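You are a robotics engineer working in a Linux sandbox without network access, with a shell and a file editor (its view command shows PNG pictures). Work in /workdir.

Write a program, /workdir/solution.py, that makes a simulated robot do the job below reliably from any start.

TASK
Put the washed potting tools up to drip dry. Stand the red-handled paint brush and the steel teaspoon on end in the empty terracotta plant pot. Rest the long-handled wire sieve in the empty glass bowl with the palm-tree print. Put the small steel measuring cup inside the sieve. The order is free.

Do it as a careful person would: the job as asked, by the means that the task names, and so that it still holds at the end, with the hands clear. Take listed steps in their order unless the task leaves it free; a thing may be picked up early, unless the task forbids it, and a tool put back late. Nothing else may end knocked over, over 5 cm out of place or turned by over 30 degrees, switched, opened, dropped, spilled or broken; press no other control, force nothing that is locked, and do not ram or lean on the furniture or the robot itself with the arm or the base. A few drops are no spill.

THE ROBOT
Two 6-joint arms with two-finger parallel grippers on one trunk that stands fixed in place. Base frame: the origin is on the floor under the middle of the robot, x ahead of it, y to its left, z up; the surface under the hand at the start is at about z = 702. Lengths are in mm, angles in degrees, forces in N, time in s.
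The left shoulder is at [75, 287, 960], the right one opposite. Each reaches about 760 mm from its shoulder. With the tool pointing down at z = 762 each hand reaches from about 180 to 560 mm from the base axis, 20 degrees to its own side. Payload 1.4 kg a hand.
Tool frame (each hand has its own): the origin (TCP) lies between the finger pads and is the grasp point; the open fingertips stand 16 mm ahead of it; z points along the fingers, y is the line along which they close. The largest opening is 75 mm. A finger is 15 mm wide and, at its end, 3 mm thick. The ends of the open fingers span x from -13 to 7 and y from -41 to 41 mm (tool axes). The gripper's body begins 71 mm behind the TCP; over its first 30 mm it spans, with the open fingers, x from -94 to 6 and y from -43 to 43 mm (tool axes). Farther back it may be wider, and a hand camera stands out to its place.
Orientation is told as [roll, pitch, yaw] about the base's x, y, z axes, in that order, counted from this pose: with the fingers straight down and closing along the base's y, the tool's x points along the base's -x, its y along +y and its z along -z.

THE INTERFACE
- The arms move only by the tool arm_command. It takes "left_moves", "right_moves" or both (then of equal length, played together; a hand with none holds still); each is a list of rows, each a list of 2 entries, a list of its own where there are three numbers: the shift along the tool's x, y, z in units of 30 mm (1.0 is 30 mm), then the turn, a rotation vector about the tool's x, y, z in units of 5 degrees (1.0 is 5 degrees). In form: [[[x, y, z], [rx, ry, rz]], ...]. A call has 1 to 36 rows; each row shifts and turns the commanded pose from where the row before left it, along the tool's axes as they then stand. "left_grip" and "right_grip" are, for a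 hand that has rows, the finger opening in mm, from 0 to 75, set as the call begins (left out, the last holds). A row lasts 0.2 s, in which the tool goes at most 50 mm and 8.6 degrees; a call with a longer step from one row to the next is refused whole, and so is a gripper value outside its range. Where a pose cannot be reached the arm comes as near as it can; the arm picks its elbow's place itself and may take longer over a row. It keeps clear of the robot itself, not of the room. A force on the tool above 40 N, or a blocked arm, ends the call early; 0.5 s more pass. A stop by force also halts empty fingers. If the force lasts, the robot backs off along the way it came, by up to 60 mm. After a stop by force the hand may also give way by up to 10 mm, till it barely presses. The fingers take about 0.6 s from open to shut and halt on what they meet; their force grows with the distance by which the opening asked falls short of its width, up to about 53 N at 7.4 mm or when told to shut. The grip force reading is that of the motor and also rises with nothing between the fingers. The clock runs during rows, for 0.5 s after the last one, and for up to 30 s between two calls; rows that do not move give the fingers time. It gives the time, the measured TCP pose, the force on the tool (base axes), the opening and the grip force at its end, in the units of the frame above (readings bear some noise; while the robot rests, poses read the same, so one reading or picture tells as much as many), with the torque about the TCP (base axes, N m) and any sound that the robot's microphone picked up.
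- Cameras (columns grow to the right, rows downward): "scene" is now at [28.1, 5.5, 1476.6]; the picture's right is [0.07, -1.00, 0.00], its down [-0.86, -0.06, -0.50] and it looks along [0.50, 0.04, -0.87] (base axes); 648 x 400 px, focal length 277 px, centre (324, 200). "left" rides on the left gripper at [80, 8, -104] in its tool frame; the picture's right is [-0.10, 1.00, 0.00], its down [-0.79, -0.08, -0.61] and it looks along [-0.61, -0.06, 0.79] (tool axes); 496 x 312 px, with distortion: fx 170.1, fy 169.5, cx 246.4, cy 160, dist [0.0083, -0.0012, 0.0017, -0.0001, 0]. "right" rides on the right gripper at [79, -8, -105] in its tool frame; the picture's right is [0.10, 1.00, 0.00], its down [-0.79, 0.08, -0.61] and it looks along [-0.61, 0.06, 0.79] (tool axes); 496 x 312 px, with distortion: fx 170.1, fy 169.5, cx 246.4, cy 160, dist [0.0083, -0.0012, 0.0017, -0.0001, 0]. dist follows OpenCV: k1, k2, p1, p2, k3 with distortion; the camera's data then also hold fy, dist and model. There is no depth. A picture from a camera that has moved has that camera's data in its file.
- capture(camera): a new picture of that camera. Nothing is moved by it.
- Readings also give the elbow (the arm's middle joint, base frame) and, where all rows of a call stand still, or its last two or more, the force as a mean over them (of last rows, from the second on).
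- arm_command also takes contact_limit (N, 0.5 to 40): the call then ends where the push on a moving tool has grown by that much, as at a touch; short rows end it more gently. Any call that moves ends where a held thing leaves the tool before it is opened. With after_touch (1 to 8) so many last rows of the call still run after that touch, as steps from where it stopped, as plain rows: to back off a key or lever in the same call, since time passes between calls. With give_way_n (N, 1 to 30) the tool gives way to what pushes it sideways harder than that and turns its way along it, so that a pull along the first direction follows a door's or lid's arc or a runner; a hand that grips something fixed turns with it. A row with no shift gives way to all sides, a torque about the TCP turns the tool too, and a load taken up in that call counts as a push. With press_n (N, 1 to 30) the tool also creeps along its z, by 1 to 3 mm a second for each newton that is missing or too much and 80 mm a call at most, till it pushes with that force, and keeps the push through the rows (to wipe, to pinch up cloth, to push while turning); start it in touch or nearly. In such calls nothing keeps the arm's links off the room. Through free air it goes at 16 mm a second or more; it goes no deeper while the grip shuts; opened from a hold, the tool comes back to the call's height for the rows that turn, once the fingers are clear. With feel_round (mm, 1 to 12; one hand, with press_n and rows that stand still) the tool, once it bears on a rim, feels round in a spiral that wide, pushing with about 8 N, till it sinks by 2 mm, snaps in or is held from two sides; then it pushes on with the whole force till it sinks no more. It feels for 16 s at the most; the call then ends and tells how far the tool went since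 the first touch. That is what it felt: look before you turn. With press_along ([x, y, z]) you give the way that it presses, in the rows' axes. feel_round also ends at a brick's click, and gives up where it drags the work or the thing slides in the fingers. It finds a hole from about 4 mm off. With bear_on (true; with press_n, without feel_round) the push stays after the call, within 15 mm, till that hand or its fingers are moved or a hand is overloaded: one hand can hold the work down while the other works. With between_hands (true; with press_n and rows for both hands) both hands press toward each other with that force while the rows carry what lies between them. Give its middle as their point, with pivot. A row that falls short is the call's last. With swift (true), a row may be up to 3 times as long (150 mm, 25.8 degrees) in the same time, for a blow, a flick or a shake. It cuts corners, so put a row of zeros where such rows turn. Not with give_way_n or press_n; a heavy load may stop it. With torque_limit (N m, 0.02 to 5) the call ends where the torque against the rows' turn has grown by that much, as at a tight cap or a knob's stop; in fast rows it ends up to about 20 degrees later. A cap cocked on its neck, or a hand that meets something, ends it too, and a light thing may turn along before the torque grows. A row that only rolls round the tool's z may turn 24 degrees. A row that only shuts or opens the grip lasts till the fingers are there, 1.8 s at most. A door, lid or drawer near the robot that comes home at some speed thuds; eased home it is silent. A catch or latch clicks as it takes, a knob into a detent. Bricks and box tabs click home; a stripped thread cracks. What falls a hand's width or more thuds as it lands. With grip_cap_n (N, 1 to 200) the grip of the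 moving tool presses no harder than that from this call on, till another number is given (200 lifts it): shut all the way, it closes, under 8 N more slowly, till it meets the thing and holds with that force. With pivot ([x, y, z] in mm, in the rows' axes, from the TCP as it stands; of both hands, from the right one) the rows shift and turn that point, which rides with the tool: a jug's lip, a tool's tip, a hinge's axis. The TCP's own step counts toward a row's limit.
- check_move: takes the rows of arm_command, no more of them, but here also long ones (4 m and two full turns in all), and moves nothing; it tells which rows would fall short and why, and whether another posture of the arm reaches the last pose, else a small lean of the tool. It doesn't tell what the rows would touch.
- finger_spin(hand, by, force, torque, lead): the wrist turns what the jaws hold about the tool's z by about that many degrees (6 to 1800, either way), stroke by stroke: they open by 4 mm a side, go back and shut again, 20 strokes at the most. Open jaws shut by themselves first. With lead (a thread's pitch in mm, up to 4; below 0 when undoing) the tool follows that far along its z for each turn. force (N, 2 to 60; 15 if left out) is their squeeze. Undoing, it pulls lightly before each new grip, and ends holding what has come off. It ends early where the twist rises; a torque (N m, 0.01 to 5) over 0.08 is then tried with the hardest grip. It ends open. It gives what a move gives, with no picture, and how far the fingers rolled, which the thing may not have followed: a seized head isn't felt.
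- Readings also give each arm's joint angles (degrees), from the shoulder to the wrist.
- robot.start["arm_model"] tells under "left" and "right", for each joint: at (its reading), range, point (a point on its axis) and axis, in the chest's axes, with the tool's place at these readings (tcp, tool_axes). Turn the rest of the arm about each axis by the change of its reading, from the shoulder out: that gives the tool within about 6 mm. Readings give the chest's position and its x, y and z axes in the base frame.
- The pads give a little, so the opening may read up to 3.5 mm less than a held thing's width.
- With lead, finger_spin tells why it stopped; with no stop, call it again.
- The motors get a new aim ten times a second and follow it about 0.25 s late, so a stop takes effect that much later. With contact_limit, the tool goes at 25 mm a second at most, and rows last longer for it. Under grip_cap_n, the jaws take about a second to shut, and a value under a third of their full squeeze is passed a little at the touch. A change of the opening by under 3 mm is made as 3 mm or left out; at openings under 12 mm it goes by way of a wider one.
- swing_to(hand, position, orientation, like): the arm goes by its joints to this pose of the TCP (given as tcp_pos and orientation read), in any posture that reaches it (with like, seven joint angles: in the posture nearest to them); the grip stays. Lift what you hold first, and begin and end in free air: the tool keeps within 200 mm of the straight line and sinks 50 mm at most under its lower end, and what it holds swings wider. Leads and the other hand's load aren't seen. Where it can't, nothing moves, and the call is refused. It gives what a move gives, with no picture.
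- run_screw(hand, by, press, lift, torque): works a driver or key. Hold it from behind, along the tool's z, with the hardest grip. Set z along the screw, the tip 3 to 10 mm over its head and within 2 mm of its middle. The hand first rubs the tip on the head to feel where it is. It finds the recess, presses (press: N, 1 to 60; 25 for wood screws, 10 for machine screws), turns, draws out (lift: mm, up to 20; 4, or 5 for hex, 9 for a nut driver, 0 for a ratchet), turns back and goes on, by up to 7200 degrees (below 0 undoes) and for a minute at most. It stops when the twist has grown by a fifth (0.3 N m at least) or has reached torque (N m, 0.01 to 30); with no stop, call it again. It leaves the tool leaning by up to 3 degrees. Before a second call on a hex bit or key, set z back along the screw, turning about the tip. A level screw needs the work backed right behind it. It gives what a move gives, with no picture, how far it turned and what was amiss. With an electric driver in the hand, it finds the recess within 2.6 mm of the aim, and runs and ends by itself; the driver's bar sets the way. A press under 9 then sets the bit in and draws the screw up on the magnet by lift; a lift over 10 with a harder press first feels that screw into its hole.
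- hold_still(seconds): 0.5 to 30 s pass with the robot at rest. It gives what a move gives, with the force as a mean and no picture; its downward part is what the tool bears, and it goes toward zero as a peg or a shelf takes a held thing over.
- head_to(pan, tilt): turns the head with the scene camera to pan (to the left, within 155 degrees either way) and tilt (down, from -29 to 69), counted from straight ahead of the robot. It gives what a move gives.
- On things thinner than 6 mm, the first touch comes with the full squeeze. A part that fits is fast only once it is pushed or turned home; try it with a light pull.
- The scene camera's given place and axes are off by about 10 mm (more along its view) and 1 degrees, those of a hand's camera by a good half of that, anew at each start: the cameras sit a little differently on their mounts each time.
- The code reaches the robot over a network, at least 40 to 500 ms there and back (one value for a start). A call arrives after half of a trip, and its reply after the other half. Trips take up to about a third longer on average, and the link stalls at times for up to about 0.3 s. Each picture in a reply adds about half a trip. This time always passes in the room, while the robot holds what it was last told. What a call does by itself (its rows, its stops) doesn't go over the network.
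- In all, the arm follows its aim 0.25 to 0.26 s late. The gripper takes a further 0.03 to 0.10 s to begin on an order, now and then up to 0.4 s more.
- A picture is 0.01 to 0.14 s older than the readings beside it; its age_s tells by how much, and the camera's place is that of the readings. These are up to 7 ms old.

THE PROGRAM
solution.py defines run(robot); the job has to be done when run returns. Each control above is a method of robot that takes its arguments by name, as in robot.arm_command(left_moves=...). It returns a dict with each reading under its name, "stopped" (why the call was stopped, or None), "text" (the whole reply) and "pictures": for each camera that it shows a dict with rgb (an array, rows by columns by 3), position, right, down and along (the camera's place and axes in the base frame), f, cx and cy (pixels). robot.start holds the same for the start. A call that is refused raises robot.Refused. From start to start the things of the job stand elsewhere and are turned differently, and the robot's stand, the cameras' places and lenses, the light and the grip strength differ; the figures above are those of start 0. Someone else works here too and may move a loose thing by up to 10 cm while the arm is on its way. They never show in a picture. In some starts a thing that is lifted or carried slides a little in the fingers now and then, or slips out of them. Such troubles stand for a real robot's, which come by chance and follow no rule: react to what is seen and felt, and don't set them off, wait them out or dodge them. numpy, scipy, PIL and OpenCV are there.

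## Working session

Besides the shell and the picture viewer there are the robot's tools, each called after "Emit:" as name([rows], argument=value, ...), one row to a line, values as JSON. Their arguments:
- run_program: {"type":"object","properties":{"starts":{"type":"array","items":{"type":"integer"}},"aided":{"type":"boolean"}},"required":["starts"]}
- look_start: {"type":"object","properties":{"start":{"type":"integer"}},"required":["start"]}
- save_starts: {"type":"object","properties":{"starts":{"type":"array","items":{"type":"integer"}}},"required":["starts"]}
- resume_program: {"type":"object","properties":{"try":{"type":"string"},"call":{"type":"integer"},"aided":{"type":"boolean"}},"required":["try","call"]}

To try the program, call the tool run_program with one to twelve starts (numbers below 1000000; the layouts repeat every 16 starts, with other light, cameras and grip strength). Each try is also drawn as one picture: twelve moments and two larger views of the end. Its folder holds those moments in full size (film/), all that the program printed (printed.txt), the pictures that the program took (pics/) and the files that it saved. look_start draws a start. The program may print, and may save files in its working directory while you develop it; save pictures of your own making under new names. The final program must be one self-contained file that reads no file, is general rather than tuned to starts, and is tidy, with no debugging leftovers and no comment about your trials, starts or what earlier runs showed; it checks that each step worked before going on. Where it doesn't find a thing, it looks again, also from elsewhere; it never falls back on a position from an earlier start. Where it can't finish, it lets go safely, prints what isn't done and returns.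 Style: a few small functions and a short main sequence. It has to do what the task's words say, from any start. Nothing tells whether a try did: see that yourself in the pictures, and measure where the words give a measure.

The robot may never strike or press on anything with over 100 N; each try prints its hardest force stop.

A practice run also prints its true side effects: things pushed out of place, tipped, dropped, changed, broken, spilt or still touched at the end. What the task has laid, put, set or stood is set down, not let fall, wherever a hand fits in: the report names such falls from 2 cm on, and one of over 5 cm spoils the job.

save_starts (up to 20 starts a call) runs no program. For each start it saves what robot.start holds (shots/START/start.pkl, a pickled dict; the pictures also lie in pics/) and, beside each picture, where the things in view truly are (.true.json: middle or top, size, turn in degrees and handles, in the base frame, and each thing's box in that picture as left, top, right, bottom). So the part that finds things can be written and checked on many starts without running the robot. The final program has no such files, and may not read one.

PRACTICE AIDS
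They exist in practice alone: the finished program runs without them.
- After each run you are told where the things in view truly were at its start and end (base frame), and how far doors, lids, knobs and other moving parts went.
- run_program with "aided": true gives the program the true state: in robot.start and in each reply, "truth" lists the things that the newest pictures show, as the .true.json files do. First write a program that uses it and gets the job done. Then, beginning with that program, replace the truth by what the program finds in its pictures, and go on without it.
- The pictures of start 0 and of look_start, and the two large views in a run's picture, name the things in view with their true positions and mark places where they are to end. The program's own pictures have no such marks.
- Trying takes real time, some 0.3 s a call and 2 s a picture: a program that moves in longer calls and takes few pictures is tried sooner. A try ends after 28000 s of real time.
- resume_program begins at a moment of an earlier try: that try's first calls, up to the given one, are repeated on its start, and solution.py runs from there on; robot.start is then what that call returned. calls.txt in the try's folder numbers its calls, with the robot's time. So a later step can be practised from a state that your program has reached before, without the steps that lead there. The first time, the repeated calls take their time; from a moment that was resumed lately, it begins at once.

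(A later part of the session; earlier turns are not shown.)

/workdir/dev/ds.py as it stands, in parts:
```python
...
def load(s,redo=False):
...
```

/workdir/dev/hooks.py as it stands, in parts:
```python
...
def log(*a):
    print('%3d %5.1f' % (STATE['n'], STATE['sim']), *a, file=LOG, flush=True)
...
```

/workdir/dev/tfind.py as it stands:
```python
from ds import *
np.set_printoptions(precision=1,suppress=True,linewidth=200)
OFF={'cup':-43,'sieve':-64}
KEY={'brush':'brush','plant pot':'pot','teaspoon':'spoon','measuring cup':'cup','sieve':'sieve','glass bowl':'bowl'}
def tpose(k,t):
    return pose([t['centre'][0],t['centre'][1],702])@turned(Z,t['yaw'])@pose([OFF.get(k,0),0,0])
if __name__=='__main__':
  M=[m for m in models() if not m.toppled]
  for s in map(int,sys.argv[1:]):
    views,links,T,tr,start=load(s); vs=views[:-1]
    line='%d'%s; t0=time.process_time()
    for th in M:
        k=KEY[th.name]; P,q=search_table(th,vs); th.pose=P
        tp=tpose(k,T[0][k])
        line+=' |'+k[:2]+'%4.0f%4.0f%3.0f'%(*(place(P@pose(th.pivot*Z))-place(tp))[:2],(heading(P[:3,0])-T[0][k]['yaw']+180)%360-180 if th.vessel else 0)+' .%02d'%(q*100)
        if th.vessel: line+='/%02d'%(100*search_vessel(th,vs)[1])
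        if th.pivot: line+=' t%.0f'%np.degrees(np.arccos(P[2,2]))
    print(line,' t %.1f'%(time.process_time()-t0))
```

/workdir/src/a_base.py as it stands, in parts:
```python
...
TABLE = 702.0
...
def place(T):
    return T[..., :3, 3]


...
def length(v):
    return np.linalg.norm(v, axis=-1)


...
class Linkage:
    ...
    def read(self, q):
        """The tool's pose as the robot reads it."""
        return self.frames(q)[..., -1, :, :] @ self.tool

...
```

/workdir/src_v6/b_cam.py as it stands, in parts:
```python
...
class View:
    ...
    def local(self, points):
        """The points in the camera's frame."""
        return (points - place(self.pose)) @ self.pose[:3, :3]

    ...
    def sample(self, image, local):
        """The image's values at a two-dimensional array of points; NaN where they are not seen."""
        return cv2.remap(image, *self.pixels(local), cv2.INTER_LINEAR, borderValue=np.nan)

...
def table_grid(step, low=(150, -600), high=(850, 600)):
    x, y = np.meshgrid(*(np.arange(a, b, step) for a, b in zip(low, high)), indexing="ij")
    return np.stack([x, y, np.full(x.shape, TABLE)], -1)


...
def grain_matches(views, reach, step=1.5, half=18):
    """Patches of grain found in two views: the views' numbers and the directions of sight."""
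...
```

View /workdir/runs/032_start5/film.png

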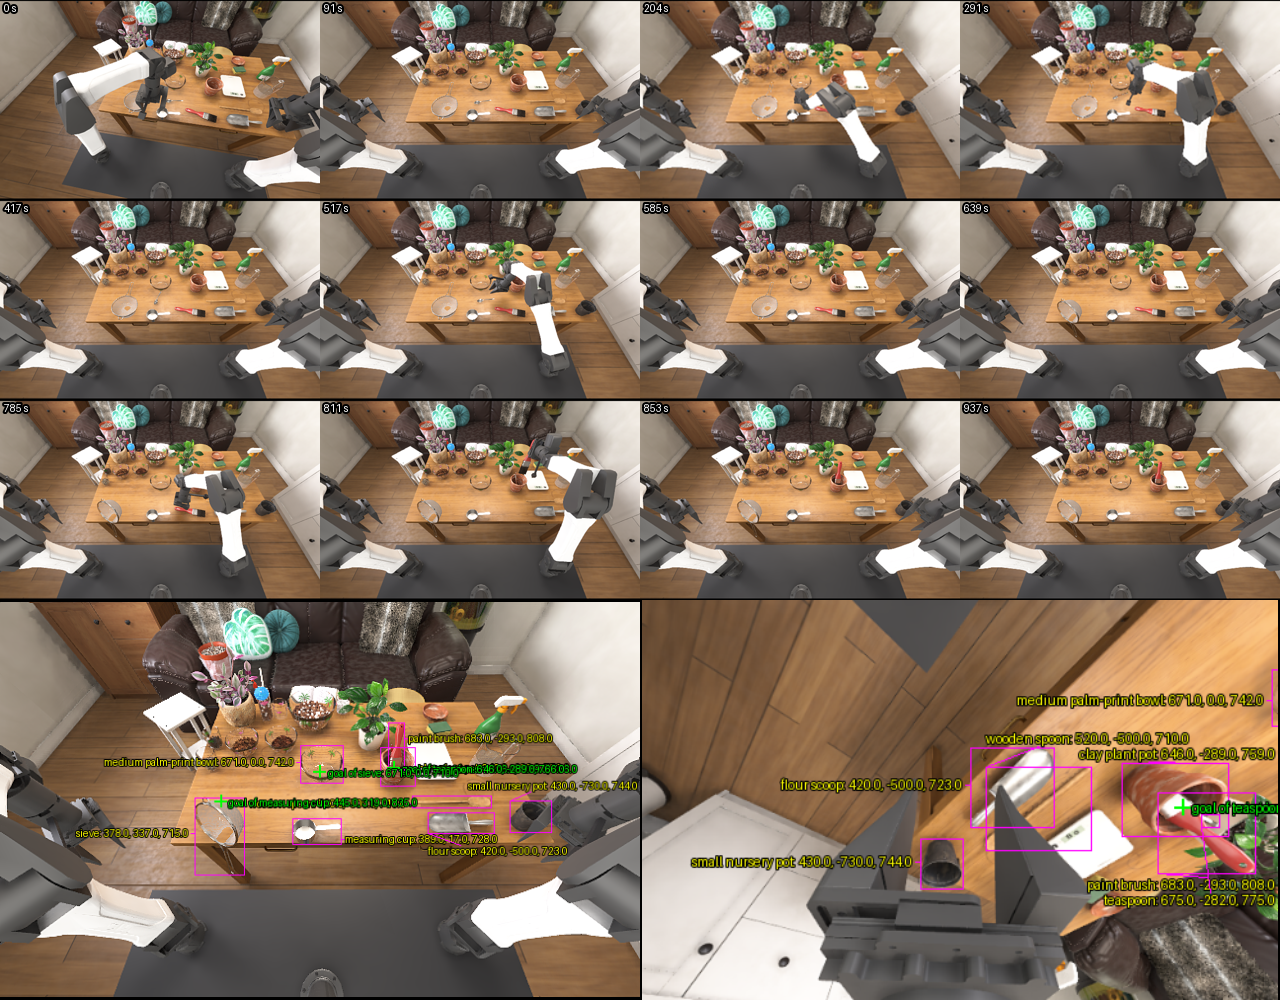

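```bash
cd /workdir && sed -n 179,224p runs/032_start5/log.txt | cut -c1-220 | sed -E 's/ +/ /g'; ls runs/032_start5/ runs/032_start5/pics | head -30; grep -h "plan sieve" runs/0[12]*/log.txt | grep '702.3\]' | wc -l
```

```text
208 584.5 plan sieve left cost inf grasp x130 tilt 49 cant -8 cam -1 q [ 3. 41. 110. -20. 79. -2.] -> [22. 82. 23. 23. 94. 18.] [653.5 -2.1 728.4]
208 584.5 plan sieve left cost 6.2 grasp x131 tilt 20 cant 0 cam -1 q [ 6. 58. 65. 39. 88. 1.] -> [-13. 25. 124. 32. 102. 107.] [425.6 246.6 702.3]
209 588.9 grip 49 -> 49.2 0.0 F [ 0.7 -0.9 0.1] 
210 594.5 . lag 0.7 z 833 F [-10. 1. -1.] 
212 594.5 nudge sieve q0.23 (0.16/0.64 0.28/0.72) mid [490.5 247.5 738.1] yaw -4 tilt 5 TRUE d[-4. -2.5 -9.9] yaw -5.0 tilt 0 foot [702.0, 795.0]
212 594.5 shift sieve 2
216 602.0 lowered [-3.1 0.6 -3. ] [-0.1 0.8 0. ]
217 603.8 grip 0 -> 25.4 56.7 F [0.1 0. 2. ] w25.4 in tool [67.6 1.5 1.7]
219 603.8 nudge sieve q0.28 (0.24/0.35 0.32/0.45) mid [490.3 247.8 737.9] yaw -4 tilt 5 TRUE d[ -4.3 -1.2 -10.1] yaw -5.0 tilt 0 foot [701.0, 796.0]
219 603.8 shift sieve 1
220 607.7 . lag 1.6 z 802 F [-5. 0. -4.] w25.4 in tool [68.2 2.9 2.4]
222 607.7 hand sieve q0.26 (0.17/0.34 0.33/0.40) mid [487.1 248. 775.4] yaw -4 tilt 7 TRUE d[-3.4 -1.9 -8.6] yaw -5.0 tilt 1 foot [733.0, 835.0]
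222 607.7 hold change [-0.9 0.2 -0.1] r[-1.1 0.2 0.2]
222 607.7 nudge glass bowl q0.31 (0.45/1.00 0.17/0.98) mid [659.1 6.1 746.5] yaw 1 tilt 0 TRUE d[-2.4 1.1 4.5] yaw -90.0 tilt 0 foot [702.0, 783.0]
222 607.7 shift glass bowl 2
224 620.2 . lag 1.0 z 808 F [ 8. 0. -4.] w25.4 in tool [68.5 0.1 1.9]
226 620.2 hand sieve q0.31 (0.25/0.54 0.40/0.41) mid [388.6 301.7 778.3] yaw 118 tilt 6 TRUE d[ 1. -4.2 -9.7] yaw 118.0 tilt 1 foot [739.0, 836.0]
226 620.2 hold change [1.4 1.1 0.4] r[3.5 1.1 0. ]
226 620.2 nudge glass bowl q0.47 (0.47/1.00 0.00/0.00) mid [656.3 5.5 746.5] yaw 1 tilt 0 TRUE d[-5.2 0.6 4.5] yaw -90.0 tilt 0 foot [702.0, 783.0]
226 620.2 shift glass bowl 3
226 620.2 aim False [-0.6 -0.7 -0.1] r[-0. 0. 0.] at [426.5 246.4 702.3] spare 8.8
227 623.2 . lag 0.9 z 797 F [-4. -1. -1.] w25.4 in tool [68.9 -2.3 1. ]
228 624.7 . lag 0.9 z 793 F [-1. -1. 1.] w25.4 in tool [68.5 -1.8 0.4]
229 626.1 . lag 0.8 z 781 F [-3. -1. 1.] w25.4 in tool [67.9 -1.8 1.3]
230 627.3 . lag 0.8 z 773 F [ 0. -1. 1.] w25.4 in tool [68.3 -1.5 1.5]
231 628.5 . lag 0.8 z 769 F [1. 1. 2.] w25.4 in tool [68.1 -1.6 1.1]
231 628.5 lowered [0.8 0.6 1.4] [ 0.2 0.1 -0.3]
233 630.9 grip 49 -> 48.5 0.1 F [-0.1 0.2 2.5] 
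236 638.3 !! missing sieve 0.00/1.00
236 638.3 !! missing teaspoon 0.09/1.00
244 658.0 table sieve q0.06 (0.06/1.00 0.02/0.86 0.16/0.25 0.10/0.43) mid [332.9 329.5 724.7] yaw -146 tilt 19 TRUE d[-35.6 -12.4 9.7] yaw 179.0 tilt 64 foot [525.0, 905.0]
259 708.5 . lag 0.6 z 897 F [1. 1. 0.] w28.8 in tool [-538.6 186.2 286.9]
261 713.2 . lag 0.8 z 895 F [-2. -0. -2.] w28.8 in tool [ 72.3 606.5 55.1]
263 718.3 . lag 0.7 z 890 F [1. 0. 0.] w28.8 in tool [614.4 139.2 167.6]
265 722.2 . lag 0.8 z 897 F [-2. -0. 1.] w28.8 in tool [315.5 281.6 285.9]
267 727.8 . lag 0.9 z 888 F [ 4. 5. -1.] w28.8 in tool [-253.3 223.1 182.1]
269 732.1 . lag 0.5 z 895 F [-4. -5. -1.] w28.8 in tool [-263.2 -184.2 201.7]
272 742.0 . lag 0.5 z 998 F [ 4. -2. 3.] w28.8 in tool [525.4 591.3 352.8]
273 742.0 table sieve q0.05 (0.06/1.00 0.05/0.64 0.25/0.16 0.06/0.66) mid [330.4 337.2 724.6] yaw -159 tilt 19 TRUE d[-38.1 -4.8 9.6] yaw 179.0 tilt 64 foot [525.0, 905.0]
274 759.6 . lag 0.7 z 895 F [ 2. -0. 2.] w28.8 in tool [-367.7 529.4 189.6]
276 763.8 . lag 0.7 z 896 F [-7. -0. -2.] w28.8 in tool [218.8 630.1 96.4]
278 768.1 . lag 1.1 z 887 F [7. 2. 0.] w28.8 in tool [651.2 183.4 -4.4]
280 773.5 . lag 0.5 z 998 F [ 3. -0. 1.] w28.8 in tool [531.7 586.5 352.1]
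281 773.5 table plant pot q0.24 (0.16/1.00 0.28/0.97 0.28/0.87 0.27/0.94) mid [ 636.1 -287. 763.9] yaw -2 tilt 0 TRUE d[-0.4 -2.9 4.9] yaw -172.0 tilt 0 foot [702.0, 817.0]
281 773.5 table teaspoon q0.17 (0.10/1.00 0.00/0.00 0.18/1.00 0.22/1.00) mid [ 616. -440.7 709. ] yaw 95 tilt 0 TRUE d[ -48.5 -163.7 -65. ] yaw -161.0 tilt 68 foot [706.0, 842.0]
281 773.5 vessel teaspoon q0.24 (0.08/1.00 0.36/1.00 0.26/1.00 0.28/1.00) mid [ 666.1 -278.4 772.7] yaw -154 tilt 69 TRUE d[ 1.6 -1.4 -1.3] yaw -161.0 tilt 68 foot [706.0, 842.0]
runs/032_start5/:
calls.txt
film
film.png
fits.jpg
fits.pkl
log.txt
pics
printed.txt
solution.py

runs/032_start5/pics:
000_left.json
000_left.png
000_right.json
000_right.png
000_scene.json
000_scene.png
007_left.json
007_left.png
009_left.json
009_left.png
012_left.json
012_left.png
015_left.json
015_left.png
018_left.json
018_left.png
020_left.json
020_left.png
27
```

```bash
cd /workdir && cat src/b_cam.py; sed -n 28,66p runs/032_start1/log.txt | cut -c1-200 | sed -E 's/ +/ /g'
```

```text
# ------------------------------------------------------------------ cameras

def blur(image, sigma):
    return cv2.GaussianBlur(image, (0, 0), sigma)


def tints(rgb, sigma):
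    """Red over green and green over blue as logarithms, and where they could be wood's."""
    red, green, blue = np.moveaxis(np.log(blur(rgb.astype(np.float32), sigma) + 6), -1, 0)
    warm, yellow = red - green, green - blue
    return warm, yellow, (warm > 0.08) & (yellow > 0.7 * warm) & (red > np.log(50))


def cues(rgb, line_width):
    """Maps of a picture that are 1 on one kind of surface each, and 0 on others."""
    warm, yellow, wood = tints(rgb, 0.6)
    warm = warm - np.median(np.r_[warm[wood], [0.38] * 999])  # the wood serves as the white balance
    yellow = yellow - np.median(np.r_[yellow[wood], [0.58] * 999])
    red, light = warm - 0.7 * yellow, np.log(rgb.sum(2, dtype=np.float32) + 30)
    odd = np.abs(blur(light, 0.5) - cv2.medianBlur(np.uint8(light * 37), line_width) / np.float32(37))
    maps = {"red": red / 0.7 - 0.3, "clay": red / 0.2 - 0.2, "steel": -(warm + yellow) / 0.8,
            "dark": np.median(light) - blur(light, 0.6), "line": blur(odd, 0.7) / 0.2 - 0.1,
            "wood": cv2.erode(np.float32(tints(rgb, 1.2)[2]), np.ones((5, 5)), borderValue=0), "light": light / 7}
    return {name: np.float32(values.clip(0, 1)) for name, values in maps.items()}


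class View:
    """One picture, with the pose of its camera and the posture of the arm that carries it."""

    def __init__(self, picture, hand=None, q=None):
        self.cues, self.hand, self.q = cues(np.asarray(picture["rgb"]), 9 if hand else 5), hand, q
        self.given = self.pose = framed(picture["position"], [picture[axis] for axis in ("right", "down", "along")])
        self.focal = float(picture["f"]), float(picture.get("fy", picture["f"]))
        self.centre = float(picture["cx"]) - 0.5, float(picture["cy"]) - 0.5
        self.dist = [float(k) for k in picture.get("dist", [0] * 4)[:4]]

    def local(self, points):
        """The points in the camera's frame."""
        return (points - place(self.pose)) @ self.pose[:3, :3]

    def pixels(self, local):
        """Where points, given in the camera's frame, appear."""
        depth = np.maximum(local[..., 2], 1)
        x, y = (np.clip(local[..., i] / depth, -2, 2) for i in (0, 1))
        if any(self.dist):
            k1, k2, p1, p2 = self.dist
            r = x * x + y * y
            swell = 1 + r * (k1 + k2 * r) + 2 * p1 * y + 2 * p2 * x
            x, y = x * swell + p2 * r, y * swell + p1 * r
        return [np.float32(v * f + c) for v, f, c in zip((x, y), self.focal, self.centre)]

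    def sample(self, image, local):
        """The image's values at a two-dimensional array of points; NaN where they are not seen."""
        return cv2.remap(image, *self.pixels(local), cv2.INTER_LINEAR, borderValue=np.nan)

    def hide(self, points, margin=2):
        """Blanks out the convex body with these points."""
        local = self.local(points)
        if local[:, 2].min() > 20:
            hull = cv2.convexHull(np.stack(self.pixels(local), -1).round().astype(np.int32))
            for image in self.cues.values():
                cv2.fillConvexPoly(image, hull, np.nan)
                cv2.polylines(image, [hull], True, np.nan, 2 * margin)


def table_grid(step, low=(150, -600), high=(850, 600)):
    x, y = np.meshgrid(*(np.arange(a, b, step) for a, b in zip(low, high)), indexing="ij")
    return np.stack([x, y, np.full(x.shape, TABLE)], -1)


def grain(view, grid):
    """The wood grain as from straight above, and where it is seen well."""
    offset = grid - place(view.pose)
    steep = length(offset[..., :2]) < 1.3 * -offset[..., 2]
    seen = np.float32((view.sample(view.cues["wood"], view.local(grid)) > 0.99) & steep)
    light = 7 * np.nan_to_num(view.sample(view.cues["light"], view.local(grid))) * seen
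    fine, coarse = (blur(light, sigma) / (blur(seen, sigma) + 1e-4) for sigma in (0.8, 5))
    return np.clip(fine - coarse, -0.08, 0.08) * seen, seen


def grain_matches(views, reach, step=1.5, half=18):
    """Patches of grain found in two views: the views' numbers and the directions of sight."""
    grid = table_grid(step)
    maps, seen = zip(*(grain(view, grid) for view in views))
    full = [cv2.blur(s, (2 * half + 1,) * 2) > 0.85 for s in seen]
    far, found = half + int(reach / step), []
    for i, j in itertools.combinations(range(len(views)), 2):
        for r, c in np.argwhere((full[i] & full[j])[far:-far:half, far:-far:half]) * half + far:
            score = cv2.matchTemplate(maps[j][r - far:r + far + 1, c - far:c + far + 1],
                                      maps[i][r - half:r + half + 1, c - half:c + half + 1], cv2.TM_CCOEFF_NORMED)
            a, b = np.unravel_index(score.argmax(), score.shape)
            if score[a, b] > 0.5 and 0 < min(a, b) and max(a, b) < len(score) - 1:
                peak = [(s[0] - s[2]) / (2 * (s[0] - 2 * s[1] + s[2]) - 1e-9)
                        for s in (score[a - 1:a + 2, b], score[a, b - 1:b + 2])]
                shift = np.r_[np.add([a, b], peak) - (far - half), 0] * step
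                found.append(([i, j], [views[i].local(grid[r, c]), views[j].local(grid[r, c] + shift)]))
    return np.array([f[0] for f in found], int).reshape(-1, 2), np.reshape([f[1] for f in found], (-1, 2, 3))


def hand_camera(link, q, given):
    """The true pose of a hand's camera."""
    return link.true(q) @ inverse(link.read(q)) @ given @ pose(link.errors[9:12], link.errors[12:])


def calibrate(views, links):
    """Finds the errors of both arms and of the head camera (the first view) that make the wood
    grain agree in all views.  Gives the head camera's correction and each view's good matches."""
    arm_spread = [1.5, 1.5, 1.5, 3, 2, 2, 8, 8, 8, 4, 4, 4, 0.5, 0.5, 0.5]
    play = [[1.2] * 3 + [0.3] * 3 if view.hand else [8] * 3 + [0.8] * 3 for view in views]
    spread = np.r_[arm_spread, arm_spread, np.ravel(play)]
    given = np.array([view.given for view in views])

    def cameras(x):
        errors, poses = x * spread, given.copy()
        for hand, own in zip(links, errors[:30].reshape(2, 15)):
            links[hand].errors = own
            its = [i for i, view in enumerate(views) if view.hand == hand]
            poses[its] = hand_camera(links[hand], np.reshape([views[i].q for i in its], (-1, 6)), given[its])
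        own = errors[30:].reshape(-1, 6)
        return poses @ pose(own[:, :3], own[:, 3:])

    def gaps(x):
        poses = cameras(x)[pairs]
        eye, way = place(poses), np.einsum("nkij,nkj->nki", poses[..., :3, :3], sights)
        spots = eye[..., :2] + way[..., :2] * (TABLE - eye[..., 2:]) / way[..., 2:]
        return (spots[:, 0] - spots[:, 1]) * [1, 0.5]  # the grain runs along y and tells less there

    def misfit(x):
        gap = gaps(x)
        return np.r_[(gap / np.hypot(1, length(gap) / (reach / 5))[:, None]).ravel(), x]

    x = np.zeros(len(spread))
    for reach in (40, 15, 6):
        pairs, sights = grain_matches(views, reach)
        x = least_squares(misfit, x, max_nfev=10, ftol=1e-4).x
        for view, T in zip(views, cameras(x)):
            view.pose = T
    good = pairs[length(gaps(x)) < 1]
    return inverse(given[0]) @ views[0].pose, np.bincount(good.ravel(), minlength=len(views))


def find_clutter(views):
    """Points on top of whatever is not bare wood: no view sees the table through them."""
    grid = table_grid(5, high=(950, 600))
    others = [cv2.dilate(np.nan_to_num(np.max([view.cues[cue] for cue in ("clay", "steel", "line")], 0), nan=1),
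                         np.ones((5, 5))) for view in views]
    solid = np.ones(grid.shape[:2], bool)
    for _ in range(8):
        for view, other in zip(views, others):
            solid &= ~(view.sample(other, view.local(grid)) < 0.4)
        grid[solid] += 12 * Z
    return grid[grid[..., 2] > TABLE + 12]
 52 164.7 . lag 0.7 z 999 F [ 3. -2. 2.] w0.0 in tool [177. 494.7 276.2]
 53 164.7 table teaspoon q0.40 (0.32/1.00 0.51/1.00 0.46/1.00 0.34/1.00) mid [479.8 -45. 709. ] yaw 117 tilt 0 TRUE d[-0.2 2.5 0. ] yaw 119.0 tilt 18 foot [698.0, 721.0]
 53 164.7 !! STAGED teaspoon pot 235 bowl 83 mid [479.8 -45. 709. ] yaw 117 tilt 0 TRUE d[-0.2 2.5 0. ] yaw 119.0 tilt 18 foot [698.0, 721.0] vessels [[497.0, -283.0, 759.0], [570.0, -50.0, 742.0]]
 53 164.7 rake teaspoon right cost 7.8 at [13.9 -2.5 15.6] to [ 8.1 72.2 15.6] lean 45 cant -38 room 13 q [ 43. 58. 94. -5. 120. -25.]
 54 169.4 grip 0 -> 0.0 39.0 F [ 2.3 -2. 0.8] w0.0 in tool [177. 494.7 276.2]
 55 176.1 . lag 0.6 z 822 F [2. 2. 1.] w0.0 in tool [ 20. -2.6 152.2]
 57 176.1 nudge teaspoon q0.20 (0.00/0.00 0.20/1.00) mid [479.3 -41.6 709. ] yaw 114 tilt 0 TRUE d[-0.6 5.8 0. ] yaw 119.0 tilt 18 foot [698.0, 721.0]
 57 176.1 level teaspoon q0.15 (0.22/0.63 0.10/1.00) mid [557.4 17. 709. ] yaw -150 tilt 0 TRUE d[77.5 64.4 0. ] yaw 119.0 tilt 18 foot [698.0, 721.0]
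 57 176.1 shift teaspoon 0
 58 180.2 . lag 1.0 z 744 F [-4. -3. 3.] w0.0 in tool [10.2 -4.5 48.9]
 59 181.6 . lag 0.9 z 730 F [-5. -3. 4.] w0.0 in tool [13. -3.7 26.4]
 60 182.8 . lag 1.4 z 729 F [-5. -2. 5.] w0.0 in tool [13.5 -3.6 24.4]
 61 184.0 . lag 2.3 z 729 F [-5. -4. 7.] w0.0 in tool [14. -3.7 24.2]
 61 184.0 lowered [ 5.2 4.2 10. ] [ 1.2 -1.3 0.9]
 62 186.8 . lag 4.1 z 717 F [ 5. 3. -1.] w0.0 in tool [-40.1 -23.3 56.4]
 63 190.8 . lag 0.4 z 802 F [ 2. 2. -2.] w0.0 in tool [-75.7 -38.5 191.8]
 64 197.5 . lag 1.4 z 995 F [ 1. 0. -2.] w0.0 in tool [153.3 514.3 273. ]
 65 197.5 !! missing teaspoon -0.01/1.00
 66 204.8 . lag 0.7 z 896 F [-9. -5. -2.] w0.0 in tool [ 14.3 -16.8 195.6]
 68 208.6 . lag 0.7 z 896 F [4. 2. 1.] w0.0 in tool [ 3.7 -9.9 193.7]
 70 212.3 . lag 1.2 z 887 F [-0. -2. -2.] w0.0 in tool [ -2.1 12.2 189.3]
 72 218.4 . lag 0.5 z 999 F [ 2. -0. 1.] w0.0 in tool [167.3 511.3 275.2]
 73 218.4 table glass bowl q0.39 (0.44/1.00 0.36/1.00 0.44/0.78 0.32/0.74) mid [564.5 -47.1 746.5] yaw 1 tilt 0 TRUE d[1.5 2.4 4.5] yaw -90.0 tilt 0 foot [702.0, 783.0]
 73 218.4 table teaspoon q0.30 (0.23/1.00 0.33/1.00 0.40/1.00 0.26/1.00) mid [496.9 -41.2 709. ] yaw 119 tilt 0 TRUE d[-0.1 2.2 0. ] yaw 121.0 tilt 18 foot [698.0, 721.0]
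 73 218.4 !! RAKED teaspoon pot 239 bowl 66 mid [496.9 -41.2 709. ] yaw 119 tilt 0 TRUE d[-0.1 2.2 0. ] yaw 121.0 tilt 18 foot [698.0, 721.0] vessels [[497.0, -283.0, 759.0], [570.0, -50.0, 742.0]]
 73 218.4 !! no staging teaspoon
 74 218.4 plan teaspoon left cost inf grasp x-40 tilt 49 cant -8 cam -1 q [ 45. 89. 23. 87. 108. 117.] -> [ 65. 115. 23. -87. 138. -49.] [ 522.5 -277.5 774.1]
 74 218.4 plan teaspoon left cost inf grasp x-40 tilt 49 cant -8 cam -1 q [ 45. 89. 23. 87. 108. 117.] -> [ 47. 54. 104. -28. 116. 35.] [497.8 -43. 702. ]
 74 218.4 plan teaspoon left cost inf grasp x-74 tilt 49 cant -8 cam -1 q [ 46. 89. 23. 87. 108. 117.] -> [ 51. 51. 111. -30. 118. 38.] [497.8 -43. 702. ]
 74 218.4 plan teaspoon left cost inf grasp x35 tilt 49 cant -8 cam -1 q [ 43. 89. 23. 87. 110. 117.] -> [ 41. 61. 87. -20. 111. 30.] [497.8 -43. 702. ]
 74 218.4 rake teaspoon right cost 37.1 at [ 47.5 -23.8 18.8] to [36.8 51.3 18.8] lean 15 cant -7 room 11 q [ 42. 67. 65. 38. 99. -109.]
 74 218.4 plan sieve left cost 11.6 grasp x138 tilt 0 cant 0 cam +1 q [ 22. 22. 130. 18. 91. 34.] -> [ 31. 62. 50. 60. 87. -20.] [567. -50.5 728.1]
 74 218.4 plan sieve left cost 15.4 grasp x138 tilt 0 cant 0 cam +1 q [ 22. 22. 130. 18. 91. 34.] -> [ -1. 28. 120. 24. 84. -58.] [453.8 205.9 702.3]
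 75 243.4 grip 49 -> 49.0 0.2 F [0.4 0. 1.3] 
 78 247.8 nudge sieve q0.44 (0.36/0.51 0.51/0.57) mid [380.2 198.3 740.5] yaw -171 tilt 3 TRUE d[-1.7 0.7 -7.5] yaw -171.0 tilt 0 foot [702.0, 795.0]
 78 247.8 shift sieve 8
 82 254.2 lowered [-0.6 -0.6 0.7] [ 0.2 -0.1 -0.1]
 83 255.8 grip 0 -> 25.4 54.4 F [ 0.5 -0.6 2.2] w25.4 in tool [-76.7 -2. 31. ]
 85 255.8 nudge sieve q0.52 (0.40/0.25 0.61/0.36) mid [380.8 196.9 739.2] yaw -170 tilt 4 TRUE d[-1.1 0.3 -8.8] yaw -170.0 tilt 0 foot [701.0, 796.0]
```

```bash
cd /workdir && python - <<'E'
import glob,re
for f in sorted(glob.glob('runs/0*/log.txt')):
    L=open(f).read().split('\n'); last=None; out=[]
    for i,l in enumerate(L):
        if ' plan ' in l: last=l
        if ' aim False' in l and last:
            # which thing is held
            h=[x for x in L[max(0,i-8):i] if ' hand ' in x]
            if h and 'sieve' in h[-1]:
                nxt=[x for x in L[i:] if 'table sieve' in x][:1]
                g=lambda s: re.sub(r' +',' ',re.sub(r'.*mid','',s))
                out.append((g(h[-1])[:90], g(nxt[0])[:110] if nxt else None))
    for o in out[-1:]: print(f[5:-8],'|',o[0],'|',o[1])
E
ls runs | tail -32 | tr '\n' ' '; cat dev/cover6.py; cat dev/tplan.py | head -50
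```

```text
013_start35 |  [446.2 108.2 790.5] yaw -99 tilt 7 TRUE d[ 2.6 2.1 -8.5] yaw -99.0 tilt 1 foot [749.0, 84 |  [453. 90.1 725.3] yaw -102 tilt 18 TRUE d[ 6.4 3. -15.7] yaw -101.0 tilt 15 foot [648.0, 833.0]
013_start40 |  [399.7 228.8 762.4] yaw -119 tilt 5 TRUE d[-0.6 2.1 -9.6] yaw -119.0 tilt 0 foot [725.0,  |  [405.6 228.6 737.6] yaw -121 tilt 6 TRUE d[ -0.7 3.9 -10.4] yaw -121.0 tilt 0 foot [702.0, 795.0]
014_start37 |  [403.5 310.3 762. ] yaw 99 tilt 6 TRUE d[-3.3 -5.2 -7. ] yaw 98.0 tilt 2 foot [719.0, 819 |  [415.3 330.6 725.9] yaw 102 tilt 18 TRUE d[ -0.5 -1.9 -15.1] yaw 100.0 tilt 15 foot [645.0, 837.0]
014_start42 |  [467.2 276.2 759. ] yaw 100 tilt 5 TRUE d[ 5.6 -3.7 -12. ] yaw 100.0 tilt 2 foot [721.0,  |  [461.4 284. 738.1] yaw 100 tilt 5 TRUE d[ 3.8 -1.9 -9.9] yaw 100.0 tilt 3 foot [698.0, 799.0]
014_start45 |  [454.6 282.8 756.5] yaw 99 tilt 4 TRUE d[ 2. -4.7 -11.5] yaw 99.0 tilt 2 foot [715.0, 820 |  [460.4 300.5 725.9] yaw 99 tilt 20 TRUE d[ 9.7 -3. -15.1] yaw 99.0 tilt 15 foot [648.0, 833.0]
014_start51 |  [442.1 103.4 791.6] yaw -100 tilt 9 TRUE d[ 4. 3.2 -5.4] yaw -98.0 tilt 1 foot [749.0, 84 |  [450.8 81.3 725.4] yaw -102 tilt 18 TRUE d[ 6.7 2. -15.6] yaw -100.0 tilt 15 foot [648.0, 833.0]
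019_start51 |  [443.3 104.1 789.9] yaw -100 tilt 9 TRUE d[ 4.5 1.8 -6.1] yaw -98.0 tilt 1 foot [747.0, 8 |  [448.5 86.6 725.3] yaw -100 tilt 18 TRUE d[ 7.6 3.3 -15.7] yaw -98.0 tilt 15 foot [648.0, 833.0]
019_start53 |  [406.1 313.8 760.9] yaw 98 tilt 4 TRUE d[-0.9 -4. -7.1] yaw 98.0 tilt 3 foot [710.0, 826. |  [410.7 327.2 727.3] yaw 101 tilt 19 TRUE d[ 4.7 -2.6 -13.7] yaw 100.0 tilt 15 foot [648.0, 833.0]
019_start56 |  [419.5 342. 766.9] yaw 99 tilt 3 TRUE d[ -2. 2.2 -11.1] yaw 99.0 tilt 8 foot [707.0, 850. |  [417.4 351.5 727.1] yaw 100 tilt 18 TRUE d[ -1.2 1.8 -13.9] yaw 98.0 tilt 15 foot [648.0, 833.0]
019_start58 |  [464. 282.9 759.6] yaw 99 tilt 4 TRUE d[ 3.2 -3.1 -12.4] yaw 99.0 tilt 2 foot [721.0, 823 |  [463.3 284.6 737.1] yaw 100 tilt 6 TRUE d[ 2.5 -1.4 -10.9] yaw 100.0 tilt 3 foot [698.0, 799.0]
021_start61 |  [404.6 336.7 782.5] yaw 99 tilt 4 TRUE d[ -0.9 1.2 -11.5] yaw 99.0 tilt 10 foot [716.0, 8 |  [411.8 344.6 725.6] yaw 102 tilt 18 TRUE d[ 0.3 0.2 -15.4] yaw 101.0 tilt 15 foot [645.0, 837.0]
021_start67 |  [442.7 110. 793.1] yaw -101 tilt 10 TRUE d[6.9 9.6 1.1] yaw -99.0 tilt 2 foot [740.0, 843 |  [444.3 95.8 738.2] yaw -100 tilt 5 TRUE d[ 4.6 1.5 -9.8] yaw -99.0 tilt 0 foot [702.0, 795.0]
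021_start69 |  [430.6 314.6 765.6] yaw 81 tilt 4 TRUE d[ -1. -4.1 -10.4] yaw 81.0 tilt 4 foot [720.0, 83 |  [430.1 311.7 737.1] yaw 80 tilt 6 TRUE d[ 0.5 0. -10.9] yaw 80.0 tilt 3 foot [698.0, 799.0]
022_start72 |  [398.9 217. 757.9] yaw -119 tilt 2 TRUE d[ 2.3 2.5 -11.1] yaw -120.0 tilt 3 foot [713.0,  |  [402. 218.3 737.3] yaw -121 tilt 7 TRUE d[ 1.4 2.8 -10.7] yaw -121.0 tilt 3 foot [698.0, 799.0]
022_start74 |  [424.9 325.4 760.7] yaw 100 tilt 5 TRUE d[ 3.2 -0.1 -12.3] yaw 100.0 tilt 2 foot [724.0,  |  [424.3 334.3 738.1] yaw 100 tilt 5 TRUE d[ 1.6 0.7 -9.9] yaw 100.0 tilt 3 foot [698.0, 799.0]
024_start77 |  [413.4 237.7 819.1] yaw 179 tilt 6 TRUE d[ 0.7 5.5 -9.9] yaw 178.0 tilt 4 foot [771.0, 88 |  [412.9 236.1 738.4] yaw -180 tilt 5 TRUE d[ 0.2 5. -9.6] yaw 179.0 tilt 0 foot [702.0, 795.0]
024_start78 |  [359.1 332.7 764.3] yaw 120 tilt 6 TRUE d[-1.5 -0.2 -9.7] yaw 119.0 tilt 2 foot [720.0, 8 |  [355.4 335.3 738.2] yaw 120 tilt 5 TRUE d[-1.3 1.4 -9.8] yaw 120.0 tilt 3 foot [698.0, 799.0]
024_start80 |  [359.4 178.2 808.3] yaw -139 tilt 2 TRUE d[ 0.1 -3.7 -6.7] yaw -137.0 tilt 2 foot [763.0, |  [356.9 176.9 725.5] yaw -140 tilt 18 TRUE d[ 8.6 -0.1 -15.5] yaw -138.0 tilt 15 foot [648.0, 833.0]
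026_start79 |  [342. 289. 764.7] yaw 140 tilt 6 TRUE d[-3.4 4. -8.3] yaw 138.0 tilt 1 foot [724.0, 822.0 |  [332.3 302.3 727.5] yaw 140 tilt 16 TRUE d[ 0.9 4.3 -13.5] yaw 137.0 tilt 15 foot [645.0, 837.0]
026_start81 |  [387.3 197.3 759.2] yaw -161 tilt 5 TRUE d[-4.3 3.5 -8.8] yaw -162.0 tilt 2 foot [716.0,  |  [372.8 199.1 722.9] yaw -162 tilt 21 TRUE d[ -2.8 6.3 -15.1] yaw -164.0 tilt 20 foot [630.0, 846.0]
028_start115 |  [447.8 119.8 836.1] yaw -96 tilt 5 TRUE d[ 2.2 1. -11.9] yaw -97.0 tilt 2 foot [796.0, 90 |  [446.1 107.6 725.6] yaw -100 tilt 18 TRUE d[ 0.6 2.7 -15.4] yaw -100.0 tilt 15 foot [645.0, 837.0]
028_start117 |  [408. 310.8 762.2] yaw 99 tilt 6 TRUE d[ 0.8 -4. -8.8] yaw 99.0 tilt 3 foot [720.0, 822.0 |  [419.5 327.2 726.8] yaw 102 tilt 17 TRUE d[ 6.3 -4.6 -14.2] yaw 101.0 tilt 15 foot [645.0, 837.0]
030_start117 |  [408.9 313.3 763.3] yaw 98 tilt 6 TRUE d[ 0.3 -2.3 -7.7] yaw 99.0 tilt 1 foot [722.0, 820 |  [418.3 330.7 726. ] yaw 103 tilt 18 TRUE d[ 4.6 0.1 -15. ] yaw 101.0 tilt 15 foot [645.0, 837.0]
031_start13 |  [457.3 292.4 755.8] yaw 100 tilt 3 TRUE d[ 0.5 0.7 -11.2] yaw 99.0 tilt 2 foot [713.0, 82 |  [456.9 293.1 738.1] yaw 100 tilt 5 TRUE d[ 0.1 1.4 -9.9] yaw 100.0 tilt 3 foot [698.0, 799.0]
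031_start8 |  [405.5 226.1 774.5] yaw -120 tilt 5 TRUE d[ 2.3 1.8 -11.5] yaw -120.0 tilt 1 foot [738.0, |  [410.6 224.4 737.7] yaw -120 tilt 5 TRUE d[ 2.4 4.1 -10.3] yaw -120.0 tilt 0 foot [702.0, 795.0]
032_start10 |  [466. 285. 759.9] yaw 100 tilt 4 TRUE d[ 1.6 -2. -12.1] yaw 100.0 tilt 3 foot [720.0, 824 |  [463.5 284.6 737.8] yaw 100 tilt 5 TRUE d[ 2. -0.4 -10.2] yaw 100.0 tilt 3 foot [698.0, 799.0]
032_start5 |  [388.6 301.7 778.3] yaw 118 tilt 6 TRUE d[ 1. -4.2 -9.7] yaw 118.0 tilt 1 foot [739.0, 83 |  [332.9 329.5 724.7] yaw -146 tilt 19 TRUE d[-35.6 -12.4 9.7] yaw 179.0 tilt 64 foot [525.0, 905.0]
023_start105 023_start106 023_start107 023_start108 023_start109 024_start77 024_start78 024_start80 025_start108 026_start79 026_start81 027_start110 027_start111 027_start112 027_start113 027_start114 027_start115 027_start116 027_start117 027_start118 027_start119 028_start115 028_start117 030_start117 031_start13 031_start5 031_start7 031_start8 032_start1 032_start10 032_start14 032_start5 """The whole plan with one thing displaced, kinematically.  cover6.py index count [layouts]"""
import ds
ds.build(('f_main',)); 
from cover import *
Bench=ds.G['Bench']
def push(th,rel):
    a,b=place(th.pose@rel@pose((-3,0,16))); c,rho=(12,42) if th.name=='teaspoon' else (25,58)
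    for t in np.linspace(0,1,70):
        x,y,_=moved(inverse(th.pose),(a+t*(b-a))[None])[0]; lo,hi=th.skin[:,0].min(),th.skin[:,0].max()
        if t==0: s=np.sign(y)
        if not lo<x<hi: break
        half=np.abs(th.skin[np.abs(th.skin[:,0]-x)<4,1]).max()+4; d=half-s*y
        if d>0:
            u=x-c; v=-s*d*rho**2/(rho**2+u*u); w=v*u/rho**2
            th.pose=th.pose@pose((c,v,0),(0,0,np.degrees(w)))@pose((-c,0,0))
def pickable(th,M,arms):
    th.grip=th.grips[0]; p=Planner(th,M,Relief([])); return min(p.costs(a.link,(th.pose[None],[0]),p.grasps).min() for a in arms)<30
k,count=int(sys.argv[1]),int(sys.argv[2]); tot=bad=0
for s,th,M,arms in cases(k,count,list(map(int,sys.argv[3:])) or range(16)):
    tot+=1
    if pickable(th,M,arms): continue
    keep=[(t.pose,t.done) for t in M]; b=Bench.__new__(Bench); b.things,b.arms,b.clutter=M,arms,np.zeros((0,3)); t0=time.time()
    line='%2d %s yaw %4.0f bowl %.0f pot %.0f:'%(s,place(th.pose)[:2].round(),heading(th.pose[:3,0]),length((place(th.pose)-place(M[1].pose))[:2]),length((place(th.pose)-place(M[0].pose))[:2]))
    for _ in range(12):
        step=b.next_step()
        if not step: break
        t=step.args[0]; t.tries+=1
        if step.func.__name__=='rake':
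            T=t.pose@step.args[1][0]; room=cKDTree(b.planner(t).others).query(moved(T,gripper_skin(0)))[0].min()
            line+=' RAKE-%s(x%.0f l%.0f r%.0f)'%(KEY[t.name][:2],step.args[1][0][0,3],np.degrees(np.arccos(min(1,-T[2,2]))),room); push(t,step.args[1])
        else:
            t.pose,t.done=step.args[1],step.args[-1]; line+=' %s%s%s'%(KEY[t.name][:2],'' if t.done else '>','*'*t.grips.index(t.grip))
        if th.done: break
    bad+=not th.done; print(line,'' if th.done else 'NOT DONE','%.0fs'%(time.time()-t0),flush=True)
    for t,(p,d) in zip(M,keep): t.pose,t.done,t.tries=p,d,0
print(tot,'bad',bad)
from tfind import *
import json,os
KEY={'brush':'brush','plant pot':'pot','teaspoon':'spoon','measuring cup':'cup','sieve':'sieve','glass bowl':'bowl'}
def layout(s):
    st=pickle.load(open('/workdir/shots/%d/start.pkl'%s,'rb'))
    f=[x for x in glob.glob('/workdir/shots/%d/**/*scene*.true.json'%s,recursive=True)][0]
    J=json.load(open(f)); J=J if isinstance(J,list) else J.get('things',J)
    return st,{t['name']:t for t in J}
class A:
    def __init__(s,st,h): s.hand=h; s.link=Linkage(st,h)
def desc(th,r):
    cost,goal,g,arm=r; z=g[:3,2]; tz=(goal@g)[:3,2]
    return '%s %s%4.1f x%4.0f t%3.0f c%3.0f h%4.0f p%3.0f'%(KEY[th.name][:2],arm.hand[0],cost,g[0,3],np.degrees(np.arcsin(z[0])),np.degrees(np.arcsin(z[1])),heading(goal[:3,0]*(1 if abs(goal[2,0])<.7 else np.sign(goal[2,0]))),np.degrees(np.arccos(min(1,-tz[2]))))
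if __name__=='__main__':
  M=[m for m in models() if not m.toppled]
  for s in map(int,sys.argv[1:]):
    st,T=layout(s); arms=[A(st,h) for h in SIDE]
    for th in M: th.done=False; k=KEY[th.name]; th.pose=tpose(k,T[NAMES[k]])@pose((0,0,-702))@th.rests[0]
    line='%2d'%s; t0=time.time()
    for th in [M[int(i)] for i in os.environ.get("ORD","2345")]:
        p=Planner(th,M,Relief([])); r=p.move(arms,p.goals())
        if r[0]>7:
            r2=p.move(arms,p.layovers([a.link for a in arms]))
            if r2[0]<r[0]:
                line+=' |(%.0f) via '%r[0]+desc(th,r2)+str(place(r2[1])[:2].round()); th.pose=r2[1]; r=p.move(arms,p.goals())
        line+=' |'+desc(th,r); th.pose=r[1]; th.done=True
    print(line,'%.1fs'%(time.time()-t0))
```

```bash
cd /workdir && cat dev/replay.py dev/ds.py; cat dev/cover.py; cat dev/tfind.py | head -40
```

```text
"""Replays the pictures of an unaided try through the program: replay.py RUN [empty grasps]"""
import sys,os,glob,json,pickle
from PIL import Image
RUN='/workdir/runs/'+sys.argv[1]; S=int(RUN.split('start')[-1]); EMPTY=list(map(int,sys.argv[2:]))
SRC=os.environ.get('SRC','src'); os.makedirs('/tmp/rp',exist_ok=True); os.chdir('/tmp/rp')
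for f in sorted(glob.glob('/workdir/%s/[a-f]_*.py'%SRC))+['/workdir/dev/hooks.py']: exec(compile(open(f).read(),f,'exec'))
LOG=sys.stdout
PICS=[f[:-4] for f in sorted(glob.glob(RUN+'/pics/*.png')) if not os.path.basename(f).startswith('000')]
num=lambda p:int(os.path.basename(p)[:3]); cam=lambda p:p.split('_')[-1]
def pic(p): return {**json.load(open(p+'.json')),'rgb':np.array(Image.open(p+'.png').convert('RGB'))}
START=pickle.load(open('/workdir/shots/%d/start.pkl'%S,'rb'))
def campose(p): return framed(p['position'],[p[a] for a in ('right','down','along')])
ARMS={}
def sync(p):
    h=cam(p); arm=ARMS[h]; l=Linkage(START,h); q0=np.array(START[h+'_joint angles'])[Linkage.JOINTS]
    T=campose(pic(p))@inverse(campose(START['pictures'][h]))@l.read(q0)
    arm.q=least_squares(lambda q:np.r_[place(inverse(T)@l.read(q)),3*turn_of(inverse(T)@l.read(q))],l.solve(T)[0]).x
class Fake:
    start=START; Refused=KeyError; grips=0
    def head_to(s,**k): pass
    def capture(s,camera):
        if not PICS or cam(PICS[0])!=camera: print('diverged at',PICS[:1],camera); sys.stdout.flush(); os._exit(0)
        p=PICS.pop(0); STATE['n']=num(p)
        if camera!='scene': sync(p)
        elif PICS and num(PICS[0])==num(p)+1 and cam(PICS[0])!='scene': sync(PICS[0])
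        return {'pictures':{camera:pic(p)}}
def command(self,rows,**o):
    self.q=self.sent; STATE['last']={self.hand+'_wrist_force':[0,0,0],self.hand+'_grasp_force':0}
    for v in o.values():
        if v==0: Fake.grips+=1
        self.width=v or (0 if Fake.grips in EMPTY else np.mean(STATE['thing'].grip.widths))
Arm.command=command
def pair(): return len(PICS)>1 and cam(PICS[0])=='scene' and cam(PICS[1])!='scene' and num(PICS[1])==num(PICS[0])+1
def line_up(self,arm,thing,hold,goal,final):
    while pair():
        hold,shift=self.look_round(arm,thing,hold); log('    hold',brief(hold)); goal=self.aim(arm,thing,hold,goal,final)
    return hold,goal
Bench.line_up=line_up
wrap(Arm,'__init__',lambda r,a,*k:ARMS.update({a.hand:a}))
try: _run(Fake())
finally: pass
import pickle, sys, os, time, glob
def build(parts=('a_base','b_cam','c_things','d_arm','e_plan')):
    src=''
    for p in parts:
        f='/workdir/src/%s.py'%p
        if os.path.exists(f): exec(compile(open(f).read(),f,'exec'),G)
G={}
build()
globals().update({k:v for k,v in G.items() if not k.startswith('__')})
NAMES={'brush':'paint brush','pot':'clay plant pot','spoon':'teaspoon','cup':'measuring cup','sieve':'sieve','bowl':'medium palm-print bowl'}
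def mkview(d):
    v=View.__new__(View); v.__dict__.update(d)
    if 'open' in d:
        v.cues=cues(v.rgb,9 if v.hand else 5); v.focal=v.focal.tolist(); v.centre=v.centre.tolist(); v.dist=v.dist.tolist()[:4]
        for c in v.cues.values(): c[v.open==0]=np.nan
    return v
def raw(s):
    f=glob.glob('/workdir/runs/00[45]_start%d/log.pkl'%s)[0]
    out,start=pickle.load(open(f,'rb'))
    return [mkview(d) for d,_ in out],[t for _,t in out],start
def load(s,redo=False):
    c='/workdir/dev/cache_%d.pkl'%s
    views,truths,start=raw(s)
    links={h:Linkage(start,h) for h in SIDE}
    if redo or not os.path.exists(c):
        t=time.process_time()
        head,good=calibrate(views[:-1],links)
        views[-1].pose=views[-1].given@head
        print(s,'cal %.1fs'%(time.process_time()-t),good)
        pickle.dump(([v.pose for v in views],{h:l.errors for h,l in links.items()}),open(c,'wb'))
    P,E=pickle.load(open(c,'rb'))
    for v,p in zip(views,P): v.pose=p
    for h in links: links[h].errors=E[h]
    tr=[{t['name']:t for t in truths[i]} for i in (0,-1)]
    return views,links,[{k:T.get(n) for k,n in NAMES.items()} for T in tr],tr,start
if __name__=='__main__':
    np.set_printoptions(precision=1,suppress=True,linewidth=200)
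    for s in map(int,sys.argv[1:]):
        v,l,*_=load(s,True)
        for h in l: print('  ',h,l[h].errors)
"""How often is there a plan for a utensil that has been displaced?  cover.py index count [layouts]"""
from tplan import *
import ds
src=os.environ.get('SRC')
def plan(th,M,arms):
    p=Planner(th,M,Relief([])); way=direct=p.move(arms,p.goals())
    if direct[0]>7: way=min(direct,p.move(arms,p.layovers([a.link for a in arms])),key=lambda w:w[0])
    return way,way is direct
def cases(k,count,layouts):
    for s in layouts:
        st,T=layout(s); arms=[A(st,h) for h in SIDE]; M=models()
        for th in M: th.pose=tpose(KEY[th.name],T[NAMES[KEY[th.name]]])@pose((0,0,-702))@th.rests[0]
        for th in M[2:k]:
            p=Planner(th,M,Relief([])); poses,cost=p.goals(); th.pose=p.cheapest(arms[1].link,(poses,cost),(th.grip.tools,th.grip.cost))[1]; th.done=True
        th=M[k]; home=th.pose; edge=place(M[1].pose)[0]-345; rnd=np.random.default_rng(s); n=0
        others=cKDTree(np.concatenate([o.points() for o in M if o is not th]))
        while n<count:
            r,a=40+60*rnd.random(),rnd.random()*6.283; mid=th.points().mean(0) if n<0 else moved(home,th.skin).mean(0)*[1,1,0]
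            th.pose=pose(mid+[r*np.cos(a),r*np.sin(a),0])@turned(Z,rnd.normal()*15)@pose(-mid)@home
            if th.points().mean(0)[0]<edge+25 or others.query(th.points())[0].min()<4: continue
            n+=1; yield s,th,M,arms
if __name__=='__main__':
    k,count=int(sys.argv[1]),int(sys.argv[2]); layouts=list(map(int,sys.argv[3:])) or range(16)
    res=[]
    for s,th,M,arms in cases(k,count,layouts):
        way,direct=plan(th,M,arms); res.append((way[0],direct))
        if way[0]>=30: print(s,'no way',place(th.pose)[:2].round(),'yaw %.0f'%heading(th.pose[:3,0]),flush=True)
        elif os.environ.get('V'): print(s,'direct' if direct else 'via   ',desc(th,way),place(way[2]).round(),flush=True)
    c=np.array(res); print(th.name,'none %.2f'%np.mean(c[:,0]>=30),'via %.2f'%np.mean((c[:,1]==0)&(c[:,0]<30)),'dear %.2f'%np.mean((c[:,0]>12)&(c[:,0]<30)),len(c))
from ds import *
np.set_printoptions(precision=1,suppress=True,linewidth=200)
OFF={'cup':-43,'sieve':-64}
KEY={'brush':'brush','plant pot':'pot','teaspoon':'spoon','measuring cup':'cup','sieve':'sieve','glass bowl':'bowl'}
def tpose(k,t):
    return pose([t['centre'][0],t['centre'][1],702])@turned(Z,t['yaw'])@pose([OFF.get(k,0),0,0])
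if __name__=='__main__':
  M=[m for m in models() if not m.toppled]
  for s in map(int,sys.argv[1:]):
    views,links,T,tr,start=load(s); vs=views[:-1]
    line='%d'%s; t0=time.process_time()
    for th in M:
        k=KEY[th.name]; P,q=search_table(th,vs); th.pose=P
        tp=tpose(k,T[0][k])
        line+=' |'+k[:2]+'%4.0f%4.0f%3.0f'%(*(place(P@pose(th.pivot*Z))-place(tp))[:2],(heading(P[:3,0])-T[0][k]['yaw']+180)%360-180 if th.vessel else 0)+' .%02d'%(q*100)
        if th.vessel: line+='/%02d'%(100*search_vessel(th,vs)[1])
        if th.pivot: line+=' t%.0f'%np.degrees(np.arccos(P[2,2]))
    print(line,' t %.1f'%(time.process_time()-t0))
```

```bash
cd /workdir && cat > dev/hull.py <<'E'
"""Where do the grain matches lie on the table?"""
from ds import *
from scipy.spatial import ConvexHull
ims=[]
for s in map(int,sys.argv[1:]):
    views,links,T,tr,start=load(s); vs=views[:-1]
    pairs,sights=grain_matches(vs,6)
    poses=np.array([v.pose for v in vs])[pairs]; eye,way=place(poses),np.einsum("nkij,nkj->nki",poses[...,:3,:3],sights)
    spots=eye[...,:2]+way[...,:2]*(TABLE-eye[...,2:])/way[...,2:]
    good=length((spots[:,0]-spots[:,1])*[1,.5])<1; P=spots[good,0]
    grid=table_grid(2,(100,-700),(900,700)); im=vs[0].sample(vs[0].rgb.astype(np.float32),vs[0].local(grid)); im=np.uint8(np.nan_to_num(im)).copy()
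    for x,y in P: cv2.circle(im,(int((y+700)/2),int((x-100)/2)),2,(0,0,255),-1)
    ims.append(im[::-1,::-1]); b=T[0]['bowl']['centre']
    print(s,len(P),'bowl',b[:2],'x min rel',np.sort(P[:,0])[[0,3,10]].round()-b[0],'y max rel',np.sort(P[:,1])[[-1,-4,-11]].round()-b[1])
cv2.imwrite('/workdir/dev/hull.png',np.vstack([np.hstack(ims[i:i+2]) for i in range(0,len(ims)-1,2)][:3])[...,::-1])
E
cd dev && python hull.py 21 17 18 19 20 22 16 23 24 25 26 27
```

```text
21 1522 bowl [670.0, 0.0] x min rel [-325. -325. -298.] y max rel [513. 486. 459.]
17 1008 bowl [570.0, -50.0] x min rel [-306. -306. -279.] y max rel [536. 482. 455.]
18 793 bowl [520.0, 50.0] x min rel [-337. -310. -283.] y max rel [490. 490. 436.]
19 1204 bowl [620.0, 0.0] x min rel [-329. -302. -275.] y max rel [486. 459. 432.]
20 820 bowl [570.0, 0.0] x min rel [-333. -306. -279.] y max rel [486. 486. 459.]
22 794 bowl [570.0, 0.0] x min rel [-333. -333. -279.] y max rel [486. 486. 432.]
16 904 bowl [520.0, -50.0] x min rel [-310. -283. -283.] y max rel [536. 509. 482.]
23 957 bowl [620.0, -50.0] x min rel [-329. -329. -302.] y max rel [536. 482. 455.]
24 1166 bowl [670.0, 0.0] x min rel [-325. -325. -298.] y max rel [540. 486. 459.]
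25 830 bowl [570.0, 0.0] x min rel [-306. -279. -279.] y max rel [540. 513. 486.]
26 926 bowl [620.0, 0.0] x min rel [-383. -329. -302.] y max rel [513. 486. 432.]
27 1160 bowl [520.0, 0.0] x min rel [-310. -283. -283.] y max rel [459. 432. 405.]
```

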